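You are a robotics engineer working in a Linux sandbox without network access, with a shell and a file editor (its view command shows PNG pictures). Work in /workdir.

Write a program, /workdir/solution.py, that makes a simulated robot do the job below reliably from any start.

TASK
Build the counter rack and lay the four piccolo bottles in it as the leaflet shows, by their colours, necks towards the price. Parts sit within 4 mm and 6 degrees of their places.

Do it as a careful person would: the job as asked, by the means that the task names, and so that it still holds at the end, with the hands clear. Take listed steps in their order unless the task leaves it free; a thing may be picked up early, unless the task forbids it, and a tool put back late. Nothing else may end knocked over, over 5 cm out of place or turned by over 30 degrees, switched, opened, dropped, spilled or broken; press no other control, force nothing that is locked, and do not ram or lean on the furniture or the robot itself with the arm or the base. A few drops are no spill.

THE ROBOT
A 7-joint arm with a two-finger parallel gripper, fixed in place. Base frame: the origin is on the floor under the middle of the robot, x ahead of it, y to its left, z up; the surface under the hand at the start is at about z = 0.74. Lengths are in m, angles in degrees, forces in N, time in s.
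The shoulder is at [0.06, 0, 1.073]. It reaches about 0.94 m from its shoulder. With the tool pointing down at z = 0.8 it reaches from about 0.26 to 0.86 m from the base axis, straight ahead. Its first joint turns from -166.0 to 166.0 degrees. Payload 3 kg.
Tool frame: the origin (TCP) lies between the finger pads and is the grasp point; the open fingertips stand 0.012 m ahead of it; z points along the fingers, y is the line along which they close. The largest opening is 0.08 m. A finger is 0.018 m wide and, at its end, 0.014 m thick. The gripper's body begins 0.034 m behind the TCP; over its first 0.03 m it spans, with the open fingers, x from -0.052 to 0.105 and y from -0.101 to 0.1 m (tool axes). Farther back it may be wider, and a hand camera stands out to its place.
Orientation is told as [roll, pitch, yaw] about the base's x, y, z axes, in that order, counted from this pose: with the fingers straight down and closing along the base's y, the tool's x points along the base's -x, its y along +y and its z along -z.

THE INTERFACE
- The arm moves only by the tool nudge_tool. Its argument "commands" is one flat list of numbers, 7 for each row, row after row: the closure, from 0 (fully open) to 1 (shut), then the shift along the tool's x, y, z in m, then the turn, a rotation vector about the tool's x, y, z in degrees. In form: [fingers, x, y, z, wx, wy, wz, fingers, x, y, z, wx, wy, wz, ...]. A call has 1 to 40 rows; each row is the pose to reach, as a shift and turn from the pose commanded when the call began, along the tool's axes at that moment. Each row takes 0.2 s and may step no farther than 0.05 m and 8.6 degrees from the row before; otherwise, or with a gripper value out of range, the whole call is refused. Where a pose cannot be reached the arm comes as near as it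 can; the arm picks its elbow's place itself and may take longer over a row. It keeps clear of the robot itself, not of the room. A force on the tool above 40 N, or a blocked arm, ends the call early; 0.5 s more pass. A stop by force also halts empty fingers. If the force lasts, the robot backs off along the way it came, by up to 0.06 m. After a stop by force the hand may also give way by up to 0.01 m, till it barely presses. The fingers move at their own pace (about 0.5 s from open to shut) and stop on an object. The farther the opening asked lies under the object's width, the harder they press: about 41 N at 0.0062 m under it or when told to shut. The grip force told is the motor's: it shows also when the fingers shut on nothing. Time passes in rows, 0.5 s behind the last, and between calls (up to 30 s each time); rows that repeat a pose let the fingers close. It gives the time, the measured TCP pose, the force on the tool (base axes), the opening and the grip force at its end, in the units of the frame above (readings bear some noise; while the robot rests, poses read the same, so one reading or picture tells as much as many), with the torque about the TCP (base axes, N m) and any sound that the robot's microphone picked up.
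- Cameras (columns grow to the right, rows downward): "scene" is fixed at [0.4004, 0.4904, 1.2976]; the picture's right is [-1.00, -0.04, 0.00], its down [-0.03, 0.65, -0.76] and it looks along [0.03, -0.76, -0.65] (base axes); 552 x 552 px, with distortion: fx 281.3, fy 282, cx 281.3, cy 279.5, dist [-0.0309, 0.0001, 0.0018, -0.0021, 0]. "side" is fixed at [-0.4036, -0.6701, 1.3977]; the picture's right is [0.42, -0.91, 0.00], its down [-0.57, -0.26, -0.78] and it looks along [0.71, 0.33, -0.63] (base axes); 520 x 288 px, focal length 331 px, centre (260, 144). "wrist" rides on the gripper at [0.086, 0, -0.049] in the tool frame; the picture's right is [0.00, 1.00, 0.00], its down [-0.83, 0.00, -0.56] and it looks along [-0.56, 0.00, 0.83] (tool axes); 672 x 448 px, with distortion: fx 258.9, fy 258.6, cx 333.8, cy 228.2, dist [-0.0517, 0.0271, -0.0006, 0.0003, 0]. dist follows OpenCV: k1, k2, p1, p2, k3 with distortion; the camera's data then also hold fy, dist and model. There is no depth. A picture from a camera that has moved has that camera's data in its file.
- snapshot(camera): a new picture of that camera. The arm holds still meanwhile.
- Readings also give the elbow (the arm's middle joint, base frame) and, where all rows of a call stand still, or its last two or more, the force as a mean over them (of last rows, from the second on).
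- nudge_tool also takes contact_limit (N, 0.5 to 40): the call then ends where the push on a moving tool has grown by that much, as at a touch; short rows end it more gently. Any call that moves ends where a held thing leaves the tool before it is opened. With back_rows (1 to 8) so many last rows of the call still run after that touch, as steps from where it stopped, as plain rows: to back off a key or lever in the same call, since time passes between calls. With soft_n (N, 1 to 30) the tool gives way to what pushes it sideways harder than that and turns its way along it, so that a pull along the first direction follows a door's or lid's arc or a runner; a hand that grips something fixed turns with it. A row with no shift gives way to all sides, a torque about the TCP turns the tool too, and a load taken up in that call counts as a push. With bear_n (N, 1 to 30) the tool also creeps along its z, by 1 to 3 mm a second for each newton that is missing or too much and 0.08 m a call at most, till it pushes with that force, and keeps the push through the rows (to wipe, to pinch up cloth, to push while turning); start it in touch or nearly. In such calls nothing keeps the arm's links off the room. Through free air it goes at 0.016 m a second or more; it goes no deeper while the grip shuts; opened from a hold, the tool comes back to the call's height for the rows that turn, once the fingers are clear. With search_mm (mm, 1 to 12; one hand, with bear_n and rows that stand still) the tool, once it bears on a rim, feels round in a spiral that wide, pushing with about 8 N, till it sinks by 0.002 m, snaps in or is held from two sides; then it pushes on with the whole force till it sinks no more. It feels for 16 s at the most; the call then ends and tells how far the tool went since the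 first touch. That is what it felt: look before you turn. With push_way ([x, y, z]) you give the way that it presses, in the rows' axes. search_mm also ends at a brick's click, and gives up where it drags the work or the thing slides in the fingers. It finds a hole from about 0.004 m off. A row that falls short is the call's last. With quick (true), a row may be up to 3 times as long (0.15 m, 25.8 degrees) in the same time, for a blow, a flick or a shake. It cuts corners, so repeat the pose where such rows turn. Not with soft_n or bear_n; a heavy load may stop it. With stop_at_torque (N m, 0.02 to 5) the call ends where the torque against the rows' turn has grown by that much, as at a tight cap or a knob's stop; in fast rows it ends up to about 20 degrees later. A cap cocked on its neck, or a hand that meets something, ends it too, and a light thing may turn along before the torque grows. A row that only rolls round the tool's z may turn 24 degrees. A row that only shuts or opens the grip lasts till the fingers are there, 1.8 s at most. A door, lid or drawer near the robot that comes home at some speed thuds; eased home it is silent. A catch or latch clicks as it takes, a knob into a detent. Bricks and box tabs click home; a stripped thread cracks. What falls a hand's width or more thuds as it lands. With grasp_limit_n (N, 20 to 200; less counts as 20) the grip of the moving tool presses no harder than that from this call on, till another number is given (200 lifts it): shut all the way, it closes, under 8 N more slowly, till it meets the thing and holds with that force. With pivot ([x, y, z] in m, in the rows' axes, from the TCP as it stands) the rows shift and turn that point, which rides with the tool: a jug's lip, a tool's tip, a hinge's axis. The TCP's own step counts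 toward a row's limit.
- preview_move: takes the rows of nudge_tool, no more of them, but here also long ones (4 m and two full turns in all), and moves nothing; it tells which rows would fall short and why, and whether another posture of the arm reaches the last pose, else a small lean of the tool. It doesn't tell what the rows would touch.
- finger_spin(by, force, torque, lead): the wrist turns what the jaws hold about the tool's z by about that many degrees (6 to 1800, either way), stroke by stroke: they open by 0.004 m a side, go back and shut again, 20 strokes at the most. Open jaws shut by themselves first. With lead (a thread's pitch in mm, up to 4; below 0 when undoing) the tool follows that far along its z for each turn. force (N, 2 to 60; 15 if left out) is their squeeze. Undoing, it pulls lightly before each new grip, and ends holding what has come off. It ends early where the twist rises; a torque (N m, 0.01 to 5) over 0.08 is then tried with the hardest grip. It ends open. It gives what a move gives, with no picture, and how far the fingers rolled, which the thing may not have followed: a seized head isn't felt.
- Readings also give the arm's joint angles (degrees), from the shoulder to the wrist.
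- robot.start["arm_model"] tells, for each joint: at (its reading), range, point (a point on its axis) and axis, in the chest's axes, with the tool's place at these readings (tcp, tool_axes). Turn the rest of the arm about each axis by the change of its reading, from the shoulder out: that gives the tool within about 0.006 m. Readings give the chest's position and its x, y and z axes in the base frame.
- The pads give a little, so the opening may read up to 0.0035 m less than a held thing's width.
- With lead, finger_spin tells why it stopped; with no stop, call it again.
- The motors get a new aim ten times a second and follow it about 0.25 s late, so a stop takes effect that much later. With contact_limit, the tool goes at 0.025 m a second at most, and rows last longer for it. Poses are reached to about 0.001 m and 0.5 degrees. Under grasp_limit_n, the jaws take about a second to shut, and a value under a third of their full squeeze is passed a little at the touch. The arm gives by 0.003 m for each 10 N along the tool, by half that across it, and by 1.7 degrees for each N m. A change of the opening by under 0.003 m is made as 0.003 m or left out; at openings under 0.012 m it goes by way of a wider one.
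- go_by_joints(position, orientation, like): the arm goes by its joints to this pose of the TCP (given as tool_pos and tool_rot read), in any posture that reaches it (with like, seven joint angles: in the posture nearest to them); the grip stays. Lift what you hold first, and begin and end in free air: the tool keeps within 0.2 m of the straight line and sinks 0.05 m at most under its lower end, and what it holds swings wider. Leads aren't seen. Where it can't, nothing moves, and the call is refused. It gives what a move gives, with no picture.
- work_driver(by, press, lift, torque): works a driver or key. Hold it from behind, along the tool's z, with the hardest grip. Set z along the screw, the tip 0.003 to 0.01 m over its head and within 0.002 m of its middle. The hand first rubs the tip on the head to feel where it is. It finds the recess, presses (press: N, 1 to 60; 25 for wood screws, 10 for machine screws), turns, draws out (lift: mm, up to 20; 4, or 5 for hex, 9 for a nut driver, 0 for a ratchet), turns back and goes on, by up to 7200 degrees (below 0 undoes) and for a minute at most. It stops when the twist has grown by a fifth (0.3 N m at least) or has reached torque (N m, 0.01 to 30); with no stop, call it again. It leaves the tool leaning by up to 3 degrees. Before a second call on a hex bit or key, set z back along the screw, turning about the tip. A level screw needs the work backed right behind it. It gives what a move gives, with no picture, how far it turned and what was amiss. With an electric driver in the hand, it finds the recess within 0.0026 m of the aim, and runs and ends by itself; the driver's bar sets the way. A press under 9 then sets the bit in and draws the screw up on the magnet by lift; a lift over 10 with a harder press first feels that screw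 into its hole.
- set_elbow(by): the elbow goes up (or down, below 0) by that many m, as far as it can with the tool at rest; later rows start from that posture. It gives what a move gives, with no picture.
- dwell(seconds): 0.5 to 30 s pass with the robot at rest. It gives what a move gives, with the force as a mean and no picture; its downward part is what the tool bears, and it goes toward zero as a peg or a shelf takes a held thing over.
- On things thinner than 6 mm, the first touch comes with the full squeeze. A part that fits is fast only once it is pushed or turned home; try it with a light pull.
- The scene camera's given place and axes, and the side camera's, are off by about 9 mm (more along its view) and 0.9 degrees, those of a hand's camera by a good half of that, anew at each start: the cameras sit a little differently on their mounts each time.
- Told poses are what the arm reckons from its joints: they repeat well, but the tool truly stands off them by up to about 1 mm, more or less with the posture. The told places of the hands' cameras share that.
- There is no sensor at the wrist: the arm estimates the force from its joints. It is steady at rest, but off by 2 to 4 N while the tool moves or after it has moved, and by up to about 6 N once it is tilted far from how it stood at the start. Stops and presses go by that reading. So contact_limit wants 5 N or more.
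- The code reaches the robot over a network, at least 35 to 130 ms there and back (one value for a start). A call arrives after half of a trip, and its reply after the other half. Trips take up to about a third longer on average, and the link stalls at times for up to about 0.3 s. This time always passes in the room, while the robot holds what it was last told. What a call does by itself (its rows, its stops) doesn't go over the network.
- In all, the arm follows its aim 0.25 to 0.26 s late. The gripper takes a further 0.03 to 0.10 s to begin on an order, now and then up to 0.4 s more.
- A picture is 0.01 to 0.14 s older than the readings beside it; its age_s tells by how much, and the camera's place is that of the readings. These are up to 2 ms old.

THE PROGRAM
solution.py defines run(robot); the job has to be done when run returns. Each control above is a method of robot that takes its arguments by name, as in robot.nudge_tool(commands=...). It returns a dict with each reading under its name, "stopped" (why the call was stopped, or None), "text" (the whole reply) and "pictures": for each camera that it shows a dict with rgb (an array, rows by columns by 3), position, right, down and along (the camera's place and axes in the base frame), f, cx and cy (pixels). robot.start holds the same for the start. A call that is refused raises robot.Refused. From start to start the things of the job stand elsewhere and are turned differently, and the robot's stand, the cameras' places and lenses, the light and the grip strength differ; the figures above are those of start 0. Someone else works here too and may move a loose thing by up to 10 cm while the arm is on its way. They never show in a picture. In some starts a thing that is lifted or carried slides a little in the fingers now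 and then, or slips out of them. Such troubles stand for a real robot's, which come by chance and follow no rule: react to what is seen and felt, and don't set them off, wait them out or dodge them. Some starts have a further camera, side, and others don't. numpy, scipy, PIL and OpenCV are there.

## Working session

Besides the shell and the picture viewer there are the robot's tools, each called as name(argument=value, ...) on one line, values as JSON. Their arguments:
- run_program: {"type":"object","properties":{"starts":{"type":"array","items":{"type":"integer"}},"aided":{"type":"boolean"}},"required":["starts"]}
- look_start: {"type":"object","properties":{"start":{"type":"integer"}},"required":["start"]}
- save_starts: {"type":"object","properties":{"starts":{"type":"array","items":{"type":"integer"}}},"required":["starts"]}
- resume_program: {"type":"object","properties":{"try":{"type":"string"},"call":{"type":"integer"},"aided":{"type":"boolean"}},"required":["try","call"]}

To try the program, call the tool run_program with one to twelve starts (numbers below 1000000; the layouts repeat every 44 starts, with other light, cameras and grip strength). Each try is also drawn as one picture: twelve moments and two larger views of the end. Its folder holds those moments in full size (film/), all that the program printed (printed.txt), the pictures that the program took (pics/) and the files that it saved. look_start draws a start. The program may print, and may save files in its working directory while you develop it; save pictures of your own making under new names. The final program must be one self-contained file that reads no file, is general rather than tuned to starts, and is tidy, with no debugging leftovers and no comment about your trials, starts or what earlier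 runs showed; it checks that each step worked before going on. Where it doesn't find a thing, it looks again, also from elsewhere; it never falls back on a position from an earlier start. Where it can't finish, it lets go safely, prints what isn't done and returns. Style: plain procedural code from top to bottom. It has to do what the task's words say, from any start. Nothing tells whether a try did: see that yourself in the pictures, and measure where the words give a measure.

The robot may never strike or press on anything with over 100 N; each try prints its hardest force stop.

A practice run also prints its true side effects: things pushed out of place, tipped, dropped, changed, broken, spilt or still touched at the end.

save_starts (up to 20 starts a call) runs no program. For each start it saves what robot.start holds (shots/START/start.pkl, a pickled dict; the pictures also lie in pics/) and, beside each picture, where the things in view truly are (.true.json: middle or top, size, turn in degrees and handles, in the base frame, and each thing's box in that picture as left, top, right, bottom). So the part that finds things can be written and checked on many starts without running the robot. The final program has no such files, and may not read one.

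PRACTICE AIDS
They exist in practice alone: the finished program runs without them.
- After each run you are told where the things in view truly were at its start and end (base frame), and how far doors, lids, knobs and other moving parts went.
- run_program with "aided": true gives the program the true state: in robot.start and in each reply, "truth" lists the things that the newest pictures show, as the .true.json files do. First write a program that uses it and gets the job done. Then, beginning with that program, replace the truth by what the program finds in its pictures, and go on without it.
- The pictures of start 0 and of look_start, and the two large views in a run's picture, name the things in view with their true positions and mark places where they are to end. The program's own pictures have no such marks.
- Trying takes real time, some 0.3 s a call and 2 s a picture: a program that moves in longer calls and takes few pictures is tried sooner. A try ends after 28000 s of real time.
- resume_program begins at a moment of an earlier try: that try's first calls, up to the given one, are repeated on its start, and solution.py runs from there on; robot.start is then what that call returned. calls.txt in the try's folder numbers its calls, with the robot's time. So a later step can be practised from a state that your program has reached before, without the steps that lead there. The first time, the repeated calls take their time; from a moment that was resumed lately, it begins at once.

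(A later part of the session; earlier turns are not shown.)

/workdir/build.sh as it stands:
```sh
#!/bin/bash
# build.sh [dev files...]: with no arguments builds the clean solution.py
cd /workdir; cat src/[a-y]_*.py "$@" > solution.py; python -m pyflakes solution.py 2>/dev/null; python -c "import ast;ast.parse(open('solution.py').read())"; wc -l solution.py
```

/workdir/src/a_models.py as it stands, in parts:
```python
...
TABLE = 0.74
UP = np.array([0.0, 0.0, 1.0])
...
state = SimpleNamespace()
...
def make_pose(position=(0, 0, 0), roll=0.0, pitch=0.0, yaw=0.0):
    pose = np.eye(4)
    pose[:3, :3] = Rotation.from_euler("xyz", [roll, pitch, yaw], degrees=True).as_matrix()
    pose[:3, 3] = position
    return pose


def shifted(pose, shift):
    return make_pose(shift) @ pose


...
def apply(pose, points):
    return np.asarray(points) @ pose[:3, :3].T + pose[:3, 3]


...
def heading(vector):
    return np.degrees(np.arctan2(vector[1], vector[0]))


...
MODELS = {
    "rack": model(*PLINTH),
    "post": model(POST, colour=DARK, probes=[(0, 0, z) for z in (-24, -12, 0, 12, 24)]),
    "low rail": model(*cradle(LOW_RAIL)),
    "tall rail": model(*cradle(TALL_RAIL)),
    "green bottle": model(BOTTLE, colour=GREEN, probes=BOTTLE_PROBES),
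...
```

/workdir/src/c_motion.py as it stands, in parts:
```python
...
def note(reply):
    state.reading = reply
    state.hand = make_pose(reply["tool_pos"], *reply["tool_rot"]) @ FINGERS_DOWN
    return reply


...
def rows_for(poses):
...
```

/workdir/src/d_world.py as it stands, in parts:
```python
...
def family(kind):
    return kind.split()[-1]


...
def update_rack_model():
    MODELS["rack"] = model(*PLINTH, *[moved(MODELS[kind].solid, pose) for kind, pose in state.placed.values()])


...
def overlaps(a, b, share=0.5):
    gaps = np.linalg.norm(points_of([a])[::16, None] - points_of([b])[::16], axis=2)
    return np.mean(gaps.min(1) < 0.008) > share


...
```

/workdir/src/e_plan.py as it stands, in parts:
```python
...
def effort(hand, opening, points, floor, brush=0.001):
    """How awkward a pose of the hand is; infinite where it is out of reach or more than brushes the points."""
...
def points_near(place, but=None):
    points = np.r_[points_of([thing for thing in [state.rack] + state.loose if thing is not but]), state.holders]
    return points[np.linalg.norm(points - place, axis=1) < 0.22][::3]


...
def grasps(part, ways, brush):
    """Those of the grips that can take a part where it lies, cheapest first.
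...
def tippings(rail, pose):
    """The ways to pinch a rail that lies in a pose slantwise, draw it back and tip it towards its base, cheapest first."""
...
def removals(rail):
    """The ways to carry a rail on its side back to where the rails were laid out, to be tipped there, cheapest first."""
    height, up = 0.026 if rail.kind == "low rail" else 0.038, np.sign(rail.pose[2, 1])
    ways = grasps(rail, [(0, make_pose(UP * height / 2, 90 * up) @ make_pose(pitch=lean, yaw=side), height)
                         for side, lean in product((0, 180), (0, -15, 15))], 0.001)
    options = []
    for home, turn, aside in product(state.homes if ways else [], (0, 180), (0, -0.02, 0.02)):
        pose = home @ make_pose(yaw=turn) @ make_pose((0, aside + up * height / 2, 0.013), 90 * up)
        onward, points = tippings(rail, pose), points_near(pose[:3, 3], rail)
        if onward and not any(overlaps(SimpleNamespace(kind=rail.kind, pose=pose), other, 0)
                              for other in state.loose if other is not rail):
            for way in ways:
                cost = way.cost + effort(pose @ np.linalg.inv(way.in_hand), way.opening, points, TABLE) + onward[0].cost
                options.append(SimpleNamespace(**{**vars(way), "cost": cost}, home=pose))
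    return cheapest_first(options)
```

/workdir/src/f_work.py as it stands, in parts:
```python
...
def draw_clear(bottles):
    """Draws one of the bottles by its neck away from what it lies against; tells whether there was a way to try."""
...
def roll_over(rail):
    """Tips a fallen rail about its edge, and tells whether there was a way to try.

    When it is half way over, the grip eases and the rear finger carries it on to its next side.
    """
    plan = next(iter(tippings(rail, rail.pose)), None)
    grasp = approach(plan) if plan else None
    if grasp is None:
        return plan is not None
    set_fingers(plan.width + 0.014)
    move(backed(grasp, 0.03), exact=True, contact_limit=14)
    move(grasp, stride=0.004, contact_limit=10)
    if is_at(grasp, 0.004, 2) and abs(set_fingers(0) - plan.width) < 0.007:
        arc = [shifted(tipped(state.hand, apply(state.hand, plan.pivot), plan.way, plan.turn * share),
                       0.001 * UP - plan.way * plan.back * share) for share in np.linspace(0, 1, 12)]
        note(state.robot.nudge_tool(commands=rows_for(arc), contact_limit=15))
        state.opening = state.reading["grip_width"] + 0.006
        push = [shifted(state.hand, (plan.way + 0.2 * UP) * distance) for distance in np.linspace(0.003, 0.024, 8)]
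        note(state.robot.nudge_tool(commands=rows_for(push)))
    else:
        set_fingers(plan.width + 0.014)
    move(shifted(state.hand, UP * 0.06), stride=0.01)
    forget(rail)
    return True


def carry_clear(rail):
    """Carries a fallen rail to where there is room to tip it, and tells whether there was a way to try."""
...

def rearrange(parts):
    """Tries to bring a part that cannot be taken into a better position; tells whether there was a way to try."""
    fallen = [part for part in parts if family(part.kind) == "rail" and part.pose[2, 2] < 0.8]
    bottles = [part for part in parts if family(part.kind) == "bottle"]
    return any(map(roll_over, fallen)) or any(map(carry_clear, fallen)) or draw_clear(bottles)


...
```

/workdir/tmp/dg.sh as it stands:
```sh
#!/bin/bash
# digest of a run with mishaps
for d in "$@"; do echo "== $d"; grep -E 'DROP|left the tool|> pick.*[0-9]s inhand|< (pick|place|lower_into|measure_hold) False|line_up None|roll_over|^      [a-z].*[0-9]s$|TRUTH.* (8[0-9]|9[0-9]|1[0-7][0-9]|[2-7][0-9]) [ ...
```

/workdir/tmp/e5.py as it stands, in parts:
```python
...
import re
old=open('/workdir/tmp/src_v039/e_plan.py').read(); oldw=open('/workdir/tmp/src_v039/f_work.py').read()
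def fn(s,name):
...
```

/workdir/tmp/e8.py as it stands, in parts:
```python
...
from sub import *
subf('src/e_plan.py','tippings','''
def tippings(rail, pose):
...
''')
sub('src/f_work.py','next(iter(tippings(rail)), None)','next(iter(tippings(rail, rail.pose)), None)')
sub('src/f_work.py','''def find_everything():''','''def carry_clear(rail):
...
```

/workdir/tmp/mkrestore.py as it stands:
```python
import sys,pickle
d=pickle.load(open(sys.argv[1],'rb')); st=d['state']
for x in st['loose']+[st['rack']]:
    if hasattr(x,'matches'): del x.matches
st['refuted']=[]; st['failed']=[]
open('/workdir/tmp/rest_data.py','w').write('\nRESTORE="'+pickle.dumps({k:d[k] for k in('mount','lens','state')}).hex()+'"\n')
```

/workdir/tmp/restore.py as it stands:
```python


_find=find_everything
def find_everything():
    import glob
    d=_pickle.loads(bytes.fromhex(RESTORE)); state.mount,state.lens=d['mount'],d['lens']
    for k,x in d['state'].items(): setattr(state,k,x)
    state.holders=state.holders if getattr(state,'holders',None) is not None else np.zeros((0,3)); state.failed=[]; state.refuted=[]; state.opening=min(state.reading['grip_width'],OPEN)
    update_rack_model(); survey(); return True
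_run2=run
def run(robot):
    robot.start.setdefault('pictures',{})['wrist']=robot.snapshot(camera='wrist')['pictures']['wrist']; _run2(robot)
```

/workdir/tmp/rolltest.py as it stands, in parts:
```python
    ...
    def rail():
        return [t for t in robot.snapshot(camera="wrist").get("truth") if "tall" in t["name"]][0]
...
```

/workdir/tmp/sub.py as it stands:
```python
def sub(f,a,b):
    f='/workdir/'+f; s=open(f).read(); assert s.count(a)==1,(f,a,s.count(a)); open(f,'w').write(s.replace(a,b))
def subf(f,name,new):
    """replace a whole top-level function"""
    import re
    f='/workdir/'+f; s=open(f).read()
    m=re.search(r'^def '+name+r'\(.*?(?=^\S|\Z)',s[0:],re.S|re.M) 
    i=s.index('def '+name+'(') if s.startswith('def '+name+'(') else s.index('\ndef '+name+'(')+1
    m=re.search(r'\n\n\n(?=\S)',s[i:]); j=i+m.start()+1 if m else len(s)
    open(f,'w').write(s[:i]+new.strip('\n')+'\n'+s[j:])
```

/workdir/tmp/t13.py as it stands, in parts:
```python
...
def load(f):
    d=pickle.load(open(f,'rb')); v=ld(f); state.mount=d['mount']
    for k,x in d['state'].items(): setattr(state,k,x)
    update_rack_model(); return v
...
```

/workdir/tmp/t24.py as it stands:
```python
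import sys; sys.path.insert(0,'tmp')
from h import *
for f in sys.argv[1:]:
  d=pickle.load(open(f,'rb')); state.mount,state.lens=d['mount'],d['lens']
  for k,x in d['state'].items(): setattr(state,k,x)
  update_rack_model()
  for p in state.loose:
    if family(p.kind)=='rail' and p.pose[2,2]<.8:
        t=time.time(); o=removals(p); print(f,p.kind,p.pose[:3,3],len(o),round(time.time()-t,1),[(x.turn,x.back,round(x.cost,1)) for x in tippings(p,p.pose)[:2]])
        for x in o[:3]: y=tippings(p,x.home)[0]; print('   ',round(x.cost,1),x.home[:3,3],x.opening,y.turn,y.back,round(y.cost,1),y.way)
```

```bash
cd /workdir; export OMP_NUM_THREADS=1; cat > tmp/ed1.py <<'E'
import sys; sys.path.insert(0,'/workdir/tmp')
from sub import *
sub('src/f_work.py','''        note(state.robot.nudge_tool(commands=rows_for(arc), contact_limit=15))
        state.opening = state.reading["grip_width"] + 0.006
        push = [shifted(state.hand, (plan.way + 0.2 * UP) * distance) for distance in np.linspace(0.003, 0.024, 8)]
        note(state.robot.nudge_tool(commands=rows_for(push)))
''','''        caught = note(state.robot.nudge_tool(commands=rows_for(arc), contact_limit=15))["stopped"]
        state.opening = state.reading["grip_width"] + 0.006
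        push = [shifted(state.hand, (plan.way + 0.2 * UP) * distance) for distance in np.linspace(0.003, 0.024, 8)]
        note(state.robot.nudge_tool(commands=rows_for([state.hand] * 3 if caught else push), contact_limit=15))
''')
sub('src/f_work.py','''def rearrange(parts):''','''def at_home(rail):
    """Whether a rail lies along one of the places where the rails were laid out, so that there is room beside it."""
    return any(np.linalg.norm(rail.pose[:3, 3] - home[:3, 3]) < 0.05 and abs(rail.pose[:3, 0] @ home[:3, 0]) > 0.98
               for home in state.homes)


def rearrange(parts):''')
sub('src/f_work.py','''    return any(map(roll_over, fallen)) or any(map(carry_clear, fallen)) or draw_clear(bottles)''',
'''    return (any(at_home(rail) and roll_over(rail) or carry_clear(rail) or roll_over(rail) for rail in fallen)
            or draw_clear(bottles))''')
E
python tmp/ed1.py; ./build.sh; cat tmp/h.py; python tmp/t24.py runs/052_start191/067.pkl runs/052_start192/091.pkl runs/052_start194/052.pkl runs/052_start197/050.pkl runs/052_start197/060.pkl
```

```text
1404 solution.py
import sys,glob,pickle,time,types,os
import numpy as np,cv2
S=types.ModuleType('S')
exec(compile(''.join(open(f).read() for f in sorted(glob.glob('/workdir/src/[a-y]_*.py'))),'S','exec'),S.__dict__)
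globals().update({k:v for k,v in S.__dict__.items() if not k.startswith('__')})
def hand_from(pic):
    A=np.array([pic['right'],pic['down'],pic['along']]).T; B=np.array([[0,1,0],[-.8269,0,-.5623],[-.5623,0,.8269]]).T
    H=np.eye(4); H[:3,:3]=Rotation.from_matrix(A@B.T).as_matrix(); H[:3,3]=pic['position']-H[:3,:3]@[.0849,0.0006,-.0492]; return H
def ld(f):
    r=pickle.load(open(glob.glob(f+'*.pkl' if not f.endswith('.pkl') else f)[0],'rb')); pic=r['pictures']['wrist']; L=r.get('last')
    H=make_pose(L['tool_pos'],*L['tool_rot'])@FINGERS_DOWN if L else hand_from(pic)
    state.lens=r['lens'] if 'lens' in r else np.linalg.inv(H)@told_pose(pic); v=make_view(pic,H,L['grip_width'] if L else .08); v.rgb=pic['rgb']; v.name=f
    v.truth=[t for t in (r.get('truth') or (L or {}).get('truth') or []) if any(k in t['name'] for k in('rack','cradle','piccolo'))]
    return v
def true_things(v):
    out=[]; b=iter(['green','pink','pink','green'])
    for t in v.truth:
        c=np.array(t['centre']); n=t['name']
        if 'plinth' in n: k,p='rack',make_pose(c-[0,0,.027],yaw=t['yaw'])
        elif 'post' in n: k,p='post',make_pose(c)
        elif 'rail' in n: k=n.replace('cradle ',''); p=make_pose(c-[0,0,t['size'][2]/2],yaw=t['yaw'])
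        else: k,p=next(b)+' bottle',make_pose(c,pitch=90,yaw=t['yaw']-90)
        out.append(SimpleNamespace(kind=k,pose=p,tilt=t['tilt']))
    return out
def draw(v,things,sc=2,screens=(),im=None):
    if im is None: im=cv2.resize(v.rgb[:,:,::-1],None,fx=sc,fy=sc,interpolation=cv2.INTER_CUBIC)
    for t in things:
        p,n,w=outline(v,t.kind,t.pose,list(screens)+faces_of([o for o in things if o is not t]))
        for q in project(v,apply(t.pose,p)): cv2.circle(im,tuple(int(x) for x in np.rint(((q+.5)*sc-.5)*8)),5,(255,255,0),-1,cv2.LINE_AA,3)
    return im
np.set_printoptions(suppress=True,linewidth=200,precision=3)
state.mount=np.zeros(6)
runs/052_start191/067.pkl tall rail [0.448 0.229 0.765] 34 0.9 [(53, 0, np.float64(-50.9)), (48, 0, np.float64(-46.4))]
    -48.7 [0.505 0.054 0.76 ] 0.055999999999999994 53 0 -51.2 [-0.763 -0.646  0.   ]
    -48.7 [0.521 0.067 0.76 ] 0.055999999999999994 53 0 -51.2 [-0.763 -0.646  0.   ]
    -48.6 [0.536 0.08  0.76 ] 0.055999999999999994 53 0 -51.1 [-0.763 -0.646  0.   ]
runs/052_start192/091.pkl tall rail [0.571 0.226 0.763] 96 0.9 [(53, 0, np.float64(-50.2)), (48, 0, np.float64(-45.7))]
    -49.3 [0.615 0.071 0.76 ] 0.055999999999999994 53 0 -51.5 [ 0.605  0.796 -0.   ]
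    -49.3 [0.628 0.087 0.759] 0.055999999999999994 53 0 -51.5 [ 0.605  0.796 -0.   ]
    -49.0 [0.64  0.103 0.758] 0.055999999999999994 53 0 -51.2 [ 0.605  0.796 -0.   ]
runs/052_start194/052.pkl low rail [ 0.568 -0.01   0.785] 0 1.1 [(48, 0, np.float64(-45.3)), (43, 0, np.float64(-40.8))]
runs/052_start197/050.pkl low rail [0.718 0.195 0.764] 0 1.2 []
runs/052_start197/060.pkl low rail [0.718 0.195 0.764] 0 1.2 []
```

```bash
cd /workdir; export OMP_NUM_THREADS=1; cat > tmp/t26.py <<'E'
import sys; sys.path.insert(0,'tmp')
from h import *
for f in sys.argv[1:]:
  d=pickle.load(open(f,'rb')); state.mount,state.lens=d['mount'],d['lens']
  for k,x in d['state'].items(): setattr(state,k,x)
  update_rack_model()
  for rail in state.loose:
    if family(rail.kind)=='rail' and rail.pose[2,2]<.8:
        print(f,rail.kind,rail.pose[:3,3],Rotation.from_matrix(rail.pose[:3,:3]).as_euler('xyz',degrees=True),[h[:3,3] for h in state.homes],[heading(h[:3,0]) for h in state.homes])
        height, up = 0.026 if rail.kind == "low rail" else 0.038, np.sign(rail.pose[2, 1])
        for alongs in (0,),(0,-.066,.066,-.03,.03):
          ways = grasps(rail, [(0, make_pose((along,0,height / 2), 90 * up) @ make_pose(pitch=lean, yaw=side), height) for along,side, lean in product(alongs,(0, 180), (0, -15, 15,-30,30))], 0.001)
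          print(len(ways),[round(w.cost,1) for w in ways[:4]])
        for hi,home in enumerate(state.homes):
         for turn in 0,180:
          for yaw in (0,-20,20):
            row=[]
            for aside in (-.04,-.02,0,.02,.04):
              pose = home @ make_pose(yaw=turn+yaw) @ make_pose((0, aside + up * height / 2, 0.013), 90 * up)
              on=tippings(rail,pose); ov=any(overlaps(SimpleNamespace(kind=rail.kind, pose=pose), other, 0) for other in state.loose if other is not rail)
              row.append(('X' if ov else '')+(f'{on[0].turn}/{on[0].cost:.0f}' if on else '-'))
            print(hi,turn,yaw,row)
E
python tmp/t26.py runs/052_start194/052.pkl runs/052_start197/050.pkl
```

```text
runs/052_start194/052.pkl low rail [ 0.568 -0.01   0.785] [ 88.935  13.735 -72.702] [array([ 0.54 , -0.188,  0.746]), array([ 0.451, -0.199,  0.747])] [np.float64(97.1199356991369), np.float64(97.09849695537596)]
10 [np.float64(1.4), np.float64(2.4), np.float64(2.5), np.float64(3.5)]
41 [np.float64(1.3), np.float64(1.4), np.float64(2.3), np.float64(2.4)]
0 0 0 ['-', '-', '-', '-', '-']
0 0 -20 ['-', '-', '-', '-', 'X-']
0 0 20 ['-', '-', '-', '-', 'X-']
0 180 0 ['-', '-', '-', '-', '48/-43']
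0 180 -20 ['X-', '-', '-', '-', '-']
0 180 20 ['X-', '-', '-', '-', '-']
1 0 0 ['38/-31', 'X-', 'X-', 'X-', '-']
1 0 -20 ['X-', 'X-', 'X-', 'X-', 'X-']
1 0 20 ['X-', 'X-', 'X-', 'X-', 'X-']
1 180 0 ['38/-31', 'X-', 'X-', 'X-', '-']
1 180 -20 ['X-', 'X-', 'X-', 'X-', 'X-']
1 180 20 ['X-', 'X-', 'X-', 'X-', 'X-']
runs/052_start197/050.pkl low rail [0.718 0.195 0.764] [ 91.662  -0.783 111.822] [array([0.656, 0.094, 0.746]), array([0.707, 0.182, 0.746])] [np.float64(134.1441522577253), np.float64(109.28061128059065)]
12 [np.float64(5.2), np.float64(5.2), np.float64(7.2), np.float64(8.0)]
45 [np.float64(1.2), np.float64(1.2), np.float64(2.2), np.float64(2.2)]
0 0 0 ['38/-31', 'X-', 'X-', 'X-', '-']
0 0 -20 ['X-', 'X-', 'X-', 'X-', 'X-']
0 0 20 ['X-', 'X-', 'X-', 'X-', 'X-']
0 180 0 ['38/-31', 'X-', 'X-', 'X-', '-']
0 180 -20 ['X-', 'X-', 'X-', 'X-', 'X-']
0 180 20 ['X38/-24', 'X-', 'X-', 'X-', 'X-']
1 0 0 ['-', '-', '-', '-', 'X38/-26']
1 0 -20 ['-', '-', 'X-', 'X-', 'X53/-45']
1 0 20 ['-', '38/-32', '38/-29', '-', '38/-26']
1 180 0 ['X-', '-', '-', '-', '43/-32']
1 180 -20 ['X38/-35', 'X-', '-', '-', '38/-30']
1 180 20 ['38/-27', '38/-25', '-', '-', '48/-32']
```

```bash
cd /workdir; export OMP_NUM_THREADS=1; cat > tmp/ed1.py <<'E'
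import sys; sys.path.insert(0,'/workdir/tmp')
from sub import *
subf('src/f_work.py','at_home','''
def at_home(rail):
    """Whether a rail lies level and about where the rails were laid out, away from the rack and the board's rim."""
    return abs(rail.pose[2, 0]) < 0.06 and any(np.linalg.norm(rail.pose[:3, 3] - home[:3, 3]) < 0.06
                                               and abs(rail.pose[:3, 0] @ home[:3, 0]) > 0.9 for home in state.homes)
''')
sub('src/e_plan.py','''    for home, turn, aside in product(state.homes if ways else [], (0, 180), (0, -0.02, 0.02)):
        pose = home @ make_pose(yaw=turn) @ make_pose((0, aside + up * height / 2, 0.013), 90 * up)
''','''    for home, turn, skew, aside in product(state.homes if ways else [], (0, 180), (0, -18, 18), np.arange(-2, 3) * 0.02):
        pose = home @ make_pose(yaw=turn + skew) @ make_pose((0, aside + up * height / 2, 0.013), 90 * up)
''')
sub('src/e_plan.py','''                cost = way.cost + effort(pose @ np.linalg.inv(way.in_hand), way.opening, points, TABLE) + onward[0].cost
''','''                cost = way.cost + effort(pose @ np.linalg.inv(way.in_hand), way.opening, points, TABLE)
                cost += onward[0].cost + abs(skew) / 6 + 100 * abs(aside)
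''')
E
python tmp/ed1.py; ./build.sh; python tmp/t24.py runs/052_start191/067.pkl runs/052_start192/091.pkl runs/052_start194/052.pkl runs/052_start197/050.pkl; for s in 191 192 194 197; do grep -n -B12 -m1 "> roll_over" runs/052_start$s/log.txt | grep -E "pic|\] t" | cut -c1-60 | tail -3; done
```

```text
1405 solution.py
runs/052_start191/067.pkl tall rail [0.448 0.229 0.765] 168 3.8 [(53, 0, np.float64(-50.9)), (48, 0, np.float64(-46.4))]
    -48.7 [0.521 0.067 0.76 ] 0.055999999999999994 53 0 -51.2 [-0.763 -0.646  0.   ]
    -47.7 [0.521 0.067 0.76 ] 0.047 53 0 -51.2 [-0.763 -0.646  0.   ]
    -46.7 [0.545 0.096 0.76 ] 0.055999999999999994 53 0 -51.5 [ 0.526  0.851 -0.   ]
runs/052_start192/091.pkl tall rail [0.571 0.226 0.763] 464 3.8 [(53, 0, np.float64(-50.2)), (48, 0, np.float64(-45.7))]
    -49.3 [0.628 0.087 0.759] 0.055999999999999994 53 0 -51.5 [ 0.605  0.796 -0.   ]
    -48.5 [0.605 0.056 0.761] 0.055999999999999994 53 0 -51.5 [-0.605 -0.796  0.   ]
    -48.3 [0.628 0.087 0.759] 0.047 53 0 -51.5 [ 0.605  0.796 -0.   ]
runs/052_start194/052.pkl low rail [ 0.568 -0.01   0.785] 16 4.9 [(48, 0, np.float64(-45.3)), (43, 0, np.float64(-40.8))]
    -34.2 [ 0.593 -0.181  0.758] 0.044 48 0 -42.7 [ 0.992  0.124 -0.   ]
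    -33.6 [ 0.593 -0.181  0.758] 0.034999999999999996 48 0 -42.7 [ 0.992  0.124 -0.   ]
    -32.7 [ 0.593 -0.181  0.758] 0.044 48 0 -42.7 [ 0.992  0.124 -0.   ]
runs/052_start197/050.pkl low rail [0.718 0.195 0.764] 45 5.4 []
    -22.1 [0.758 0.2   0.758] 0.034999999999999996 43 0.04 -32.5 [ 0.944  0.33  -0.   ]
    -20.9 [0.758 0.2   0.758] 0.044 43 0.04 -32.5 [ 0.944  0.33  -0.   ]
    -18.1 [0.758 0.2   0.758] 0.034999999999999996 43 0.04 -32.5 [ 0.944  0.33  -0.   ]
554-  [284] pic 66
398-  [206] t 286.8 10  [0.703, 0.0155, 1.0852] [-0.1, 19.9,
399-  [207] pic 49
```

```bash
cd /workdir; for s in 191:66 192:90 194:51 197:49; do r=${s%:*}; p=${s#*:}; echo == $r; grep -B1 -m1 "pic $p\$" runs/052_start$r/log.txt | cut -c1-100; done; python tmp/mkrestore.py runs/052_start194/052.pkl; ./build.sh tmp/devhook.py tmp/restore.py tmp/rest_data.py
```

```text
== 191
  [283] t 466.4 8  [0.5379, 0.1402, 1.0845] [-0.3, 20.4, 14.8] F [0.5, 0.3, -1.8] w 0.0796 q [19, 4,
  [284] pic 66
== 192
  [346] t 711.3 9  [0.61, 0.0629, 1.0846] [0.1, 19.9, 5.7] F [1.5, -0.4, -2.7] w 0.0795 q [23, 14, -
  [347] pic 90
== 194
  [214] t 291.0 8  [0.5446, -0.1386, 1.0827] [0.1, 20.1, -14.1] F [-0.3, 1.1, -1.4] w 0.08 q [-15, 4
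  [215] pic 51
== 197
  [206] t 286.8 10  [0.703, 0.0155, 1.0852] [-0.1, 19.9, 1.3] F [0.6, 1.0, -0.2] w 0.08 q [23, 36, -
  [207] pic 49
1493 solution.py
```

resume_program(try="052_start194", call=214, aided=true)

```text
start 194: the program ran to its end; ended at 586 s after 168 calls; force stops 0; side effects: none; picture: runs/053_start194/film.png
truly, at the start (base frame, m): rack plinth middle [0.498, 0.118, 0.767], turned 24.0 degrees; rack post middle [0.619, -0.087, 0.798], turned -83.0 degrees; rack post middle [0.627, -0.146, 0.798], turned -83.0 degrees; rack post middle [0.634, -0.206, 0.798], turned -83.0 degrees; rack post middle [0.642, -0.265, 0.798], turned -83.0 degrees; low cradle rail middle [0.541, -0.187, 0.762], turned -83.0 degrees; tall cradle rail middle [0.452, -0.198, 0.768], turned -83.0 degrees; piccolo bottle middle [0.483, 0.421, 0.775], turned 5.0 degrees; piccolo bottle middle [0.409, 0.414, 0.775], turned 5.0 degrees; piccolo bottle middle [0.557, 0.427, 0.775], turned 5.0 degrees; piccolo bottle middle [0.63, 0.434, 0.775], turned 5.0 degrees; parts board middle [0.518, 0.422, 0.747], turned -85.0 degrees
truly, at the end (base frame, m): rack plinth middle [0.498, 0.118, 0.767], turned 24.0 degrees; rack post middle [0.612, 0.107, 0.807], turned -34.0 degrees; rack post middle [0.565, 0.211, 0.807], turned -14.0 degrees; rack post middle [0.431, 0.025, 0.807], turned -53.0 degrees; rack post middle [0.383, 0.129, 0.807], turned -35.0 degrees; low cradle rail middle [0.475, 0.169, 0.849], turned 25.0 degrees; tall cradle rail middle [0.522, 0.066, 0.855], turned 24.0 degrees; piccolo bottle middle [0.46, 0.105, 0.796], turned 24.0 degrees; piccolo bottle middle [0.532, 0.138, 0.796], turned 24.0 degrees; piccolo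 bottle middle [0.46, 0.105, 0.876], turned 25.0 degrees; piccolo bottle middle [0.533, 0.138, 0.876], turned 25.0 degrees; leaflet middle [0.84, 0.196, 0.873], turned -89.0 degrees; parts board middle [0.537, -0.188, 0.754], turned -83.0 degrees
placed 10 pics 37 cpu 23 err 0 1 1 1 1 1 1 1 0 0
```

```bash
cd /workdir; tmp/dg.sh runs/053_start194; grep -E "carry_clear" runs/053_start194/log.txt; python tmp/mkrestore.py runs/052_start197/050.pkl; ./build.sh tmp/devhook.py tmp/restore.py tmp/rest_data.py
```

```text
== runs/053_start194
      low rail(567.8 -9.7 784.9 | 88.9 13.7 -72.7) m+0.14/465s
 < best_plan None  
  > put_back
    [20] search
   < lower_into False 
  < put_back None 
  TRUTH low cradle rail [0.585, -0.185, 0.762] -82.0 90 176
      low rail(597.0 -184.1 758.3 | 88.5 -0.7 -82.5) m+0.18/144s
 < best_plan None  
 > roll_over low rail(597.0 -184.1 758.3 | 88.5 -0.7 -82.5) m+0.18/144s
 < roll_over True 
 > carry_clear low rail(567.8 -9.7 784.9 | 88.9 13.7 -72.7) m+0.14/465s
 < carry_clear True cpu6.0 
1493 solution.py
```

resume_program(try="052_start197", call=206, aided=true)

```text
start 197: the program ran to its end; ended at 825 s after 244 calls; force stops 0; side effects: none; picture: runs/054_start197/film.png
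truly, at the start (base frame, m): rack plinth middle [0.511, 0.382, 0.767], turned 52.0 degrees; rack post middle [0.722, 0.285, 0.798], turned -46.0 degrees; rack post middle [0.764, 0.242, 0.798], turned -46.0 degrees; rack post middle [0.806, 0.199, 0.798], turned -46.0 degrees; rack post middle [0.848, 0.156, 0.798], turned -46.0 degrees; low cradle rail middle [0.707, 0.182, 0.762], turned -71.0 degrees; tall cradle rail middle [0.656, 0.095, 0.768], turned -46.0 degrees; piccolo bottle middle [0.242, 0.62, 0.775], turned 47.0 degrees; piccolo bottle middle [0.192, 0.565, 0.775], turned 47.0 degrees; piccolo bottle middle [0.293, 0.674, 0.775], turned 47.0 degrees; piccolo bottle middle [0.343, 0.728, 0.775], turned 47.0 degrees; parts board middle [0.268, 0.644, 0.747], turned -43.0 degrees
truly, at the end (base frame, m): rack plinth middle [0.511, 0.382, 0.767], turned 52.0 degrees; rack post middle [0.617, 0.425, 0.807], turned -2.0 degrees; rack post middle [0.495, 0.268, 0.807], turned -43.0 degrees; rack post middle [0.528, 0.495, 0.807], turned -8.0 degrees; rack post middle [0.405, 0.337, 0.807], turned -20.0 degrees; low cradle rail middle [0.686, 0.162, 0.763], turned -52.0 degrees; tall cradle rail middle [0.646, 0.093, 0.768], turned -43.0 degrees; piccolo bottle middle [0.484, 0.352, 0.796], turned 52.0 degrees; piccolo bottle middle [0.533, 0.415, 0.796], turned 52.0 degrees; piccolo bottle middle [0.293, 0.674, 0.775], turned 47.0 degrees; piccolo bottle middle [0.343, 0.728, 0.775], turned 47.0 degrees; parts board middle [0.714, 0.157, 0.754], turned -46.0 degrees
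Not done: step 7, a low rail.
Not done: step 8, a tall rail.
Not done: step 9, a pink bottle.
Not done: step 10, a green bottle.
placed 6 pics 55 cpu 120 err 1 1 1 1 1 1 99 99 80 80
```

```bash
cd /workdir; N=90 tmp/dg.sh runs/054_start197; grep -E "carry_clear" runs/054_start197/log.txt
```

```text
== runs/054_start197
      low rail(718.3 194.8 763.6 | 91.7 -0.8 111.8) m+0.08/456s
 < best_plan None  
 > roll_over low rail(718.3 194.8 763.6 | 91.7 -0.8 111.8) m+0.08/456s
 < roll_over False 
  > put_back
    [23] search
   < lower_into False 
  < put_back None 
  TRUTH low cradle rail [0.747, 0.194, 0.772] 110.0 90 19
      low rail(759.1 198.6 771.2 | 90.2 6.0 -70.1) m+0.05/482s
 < best_plan None  
  > put_back
  < put_back None 
  TRUTH low cradle rail [0.677, 0.158, 0.763] -53.0 90 68
      low rail(667.2 150.3 760.3 | 90.6 0.1 127.2) m+0.14/144s
 < best_plan None  
 > roll_over low rail(667.2 150.3 760.3 | 90.6 0.1 127.2) m+0.14/144s
 < roll_over True 
  TRUTH low cradle rail [0.733, 0.184, 0.762] -57.0 90 15
      low rail(721.8 176.3 761.8 | 91.8 0.3 122.7) m+0.15/451s
 < best_plan None  
 > roll_over low rail(721.8 176.3 761.8 | 91.8 0.3 122.7) m+0.15/451s
 < roll_over False 
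  > put_back
    [119] search
   < lower_into False 
  < put_back None 
  TRUTH low cradle rail [0.751, 0.183, 0.772] 92.0 93 12
      low rail(763.7 182.6 772.6 | 92.4 5.6 -88.2) m+0.06/475s
 < best_plan None  
  > put_back
  < put_back None 
  TRUTH low cradle rail [0.692, 0.169, 0.763] -53.0 91 19
      low rail(681.9 160.6 760.1 | 90.9 0.1 127.1) m+0.14/143s
 < best_plan None  
 > roll_over low rail(681.9 160.6 760.1 | 90.9 0.1 127.1) m+0.14/143s
 < roll_over True 
  TRUTH low cradle rail [0.686, 0.162, 0.763] -52.0 91 9
      low rail(677.0 154.4 760.8 | 82.6 -0.3 128.3) m+0.12/451s
 < best_plan None  
 > roll_over low rail(677.0 154.4 760.8 | 82.6 -0.3 128.3) m+0.12/451s
 < roll_over True 
      low rail(677.2 154.1 759.3 | 82.4 -0.1 128.2) m+0.11/420s
 < best_plan None  
 > roll_over low rail(677.2 154.1 759.3 | 82.4 -0.1 128.2) m+0.11/420s
 < roll_over True 
      low rail(675.7 153.7 761.1 | 91.2 -0.1 128.2) m+0.10/464s
 > carry_clear low rail(718.3 194.8 763.6 | 91.7 -0.8 111.8) m+0.08/456s
 < carry_clear True cpu7.0 
 > carry_clear low rail(759.1 198.6 771.2 | 90.2 6.0 -70.1) m+0.05/482s
 < carry_clear True cpu6.3 
 > carry_clear low rail(721.8 176.3 761.8 | 91.8 0.3 122.7) m+0.15/451s
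 < carry_clear True cpu6.0 
 > carry_clear low rail(763.7 182.6 772.6 | 92.4 5.6 -88.2) m+0.06/475s
 < carry_clear True cpu6.4 
```

```bash
cd /workdir; export OMP_NUM_THREADS=1; cat > tmp/ed1.py <<'E'
import sys; sys.path.insert(0,'/workdir/tmp')
from sub import *
sub('src/e_plan.py','''        onward, points = tippings(rail, pose), points_near(pose[:3, 3], rail)
        if onward and not any(overlaps(SimpleNamespace(kind=rail.kind, pose=pose), other, 0)
                              for other in state.loose if other is not rail):
            for way in ways:
                cost = way.cost + effort(pose @ np.linalg.inv(way.in_hand), way.opening, points, TABLE)
                cost += onward[0].cost + abs(skew) / 6 + 100 * abs(aside)
                options.append(SimpleNamespace(**{**vars(way), "cost": cost}, home=pose))
''','''        points = points_near(pose[:3, 3], rail)
        room = KDTree(apply(pose, MODELS[rail.kind].points)).query(points)[0].min(initial=1.0)
        onward = tippings(rail, pose) if room > 0.012 else []
        for way in ways if onward else []:
            cost = way.cost + effort(pose @ np.linalg.inv(way.in_hand), way.opening, points, TABLE)
            cost += onward[0].cost + abs(skew) / 6 + 100 * abs(aside)
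            options.append(SimpleNamespace(**{**vars(way), "cost": cost}, home=pose))
''')
E
python tmp/ed1.py; ./build.sh; python tmp/t24.py runs/052_start191/067.pkl runs/052_start192/091.pkl runs/052_start194/052.pkl runs/052_start197/050.pkl; grep -A14 "> roll_over" runs/054_start197/log.txt | grep -E "roll_over|contact_limit': 15" | cut -c1-150;  grep -A14 "> roll_over" runs/053_start194/log.txt | grep -E "roll_over|contact_limit': 15" | cut -c1-150; python tmp/show.py tmp/o.png 3 0.75 runs/054_start197/00{3,8} runs/054_start197/0{14,20,26,50}
```

```text
1405 solution.py
runs/052_start191/067.pkl tall rail [0.448 0.229 0.765] 156 3.5 [(53, 0, np.float64(-50.9)), (48, 0, np.float64(-46.4))]
    -48.7 [0.521 0.067 0.76 ] 0.055999999999999994 53 0 -51.2 [-0.763 -0.646  0.   ]
    -47.7 [0.521 0.067 0.76 ] 0.047 53 0 -51.2 [-0.763 -0.646  0.   ]
    -46.7 [0.545 0.096 0.76 ] 0.055999999999999994 53 0 -51.5 [ 0.526  0.851 -0.   ]
runs/052_start192/091.pkl tall rail [0.571 0.226 0.763] 432 3.6 [(53, 0, np.float64(-50.2)), (48, 0, np.float64(-45.7))]
    -49.3 [0.628 0.087 0.759] 0.055999999999999994 53 0 -51.5 [ 0.605  0.796 -0.   ]
    -48.5 [0.605 0.056 0.761] 0.055999999999999994 53 0 -51.5 [-0.605 -0.796  0.   ]
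    -48.3 [0.628 0.087 0.759] 0.047 53 0 -51.5 [ 0.605  0.796 -0.   ]
runs/052_start194/052.pkl low rail [ 0.568 -0.01   0.785] 8 2.0 [(48, 0, np.float64(-45.3)), (43, 0, np.float64(-40.8))]
    -34.2 [ 0.593 -0.181  0.758] 0.044 48 0 -42.7 [ 0.992  0.124 -0.   ]
    -33.6 [ 0.593 -0.181  0.758] 0.034999999999999996 48 0 -42.7 [ 0.992  0.124 -0.   ]
    -32.7 [ 0.593 -0.181  0.758] 0.044 48 0 -42.7 [ 0.992  0.124 -0.   ]
runs/052_start197/050.pkl low rail [0.718 0.195 0.764] 29 2.0 []
    -17.3 [0.681 0.162 0.759] 0.044 38 0 -28.8 [-0.796 -0.606  0.   ]
    -17.3 [0.681 0.162 0.759] 0.034999999999999996 38 0 -28.8 [-0.796 -0.606  0.   ]
    -14.3 [0.702 0.178 0.759] 0.044 38 0.04 -25.5 [ 0.796  0.606 -0.   ]
 > roll_over low rail(718.3 194.8 763.6 | 91.7 -0.8 111.8) m+0.08/456s
 < roll_over False cpu0.1 
 > roll_over low rail(667.2 150.3 760.3 | 90.6 0.1 127.2) m+0.14/144s
 < roll_over True cpu0.3 
 > roll_over low rail(721.8 176.3 761.8 | 91.8 0.3 122.7) m+0.15/451s
 < roll_over False cpu0.1 
 > roll_over low rail(681.9 160.6 760.1 | 90.9 0.1 127.1) m+0.14/143s
  [175] t 681.8 12 {'contact_limit': 15} [0.6818, 0.1593, 0.7793] [17.9, 0.3, -52.5] F [1.0, -0.1, -2.3] w 0.0261 q [10, 39, 6, 115, 22, 10, 46]  
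  [176] t 684.0 8 {'contact_limit': 15} [0.6628, 0.1454, 0.7848] [17.7, 0.2, -52.4] F [2.5, 1.3, 2.5] w 0.0318 q [8, 36, 7, 120, 22, 9, 44]  
 < roll_over True cpu0.4 
 > roll_over low rail(677.0 154.4 760.8 | 82.6 -0.3 128.3) m+0.12/451s
 > roll_over low rail(677.2 154.1 759.3 | 82.4 -0.1 128.2) m+0.11/420s
 > roll_over low rail(597.0 -184.1 758.3 | 88.5 -0.7 -82.5) m+0.18/144s
  [43] t 387.9 12 {'contact_limit': 15} [0.6045, -0.1834, 0.78] [-26.5, 0.9, -83.1] F [0.9, 1.1, -1.8] w 0.0254 q [5, 46, -23, 98, 8, 64, 62]  
  [44] t 390.1 8 {'contact_limit': 15} [0.6281, -0.1797, 0.7844] [-26.5, 0.9, -83.1] F [-2.5, 0.2, -0.8] w 0.0313 q [4, 48, -23, 92, 8, 68, 63]  
 < roll_over True cpu0.3 
```

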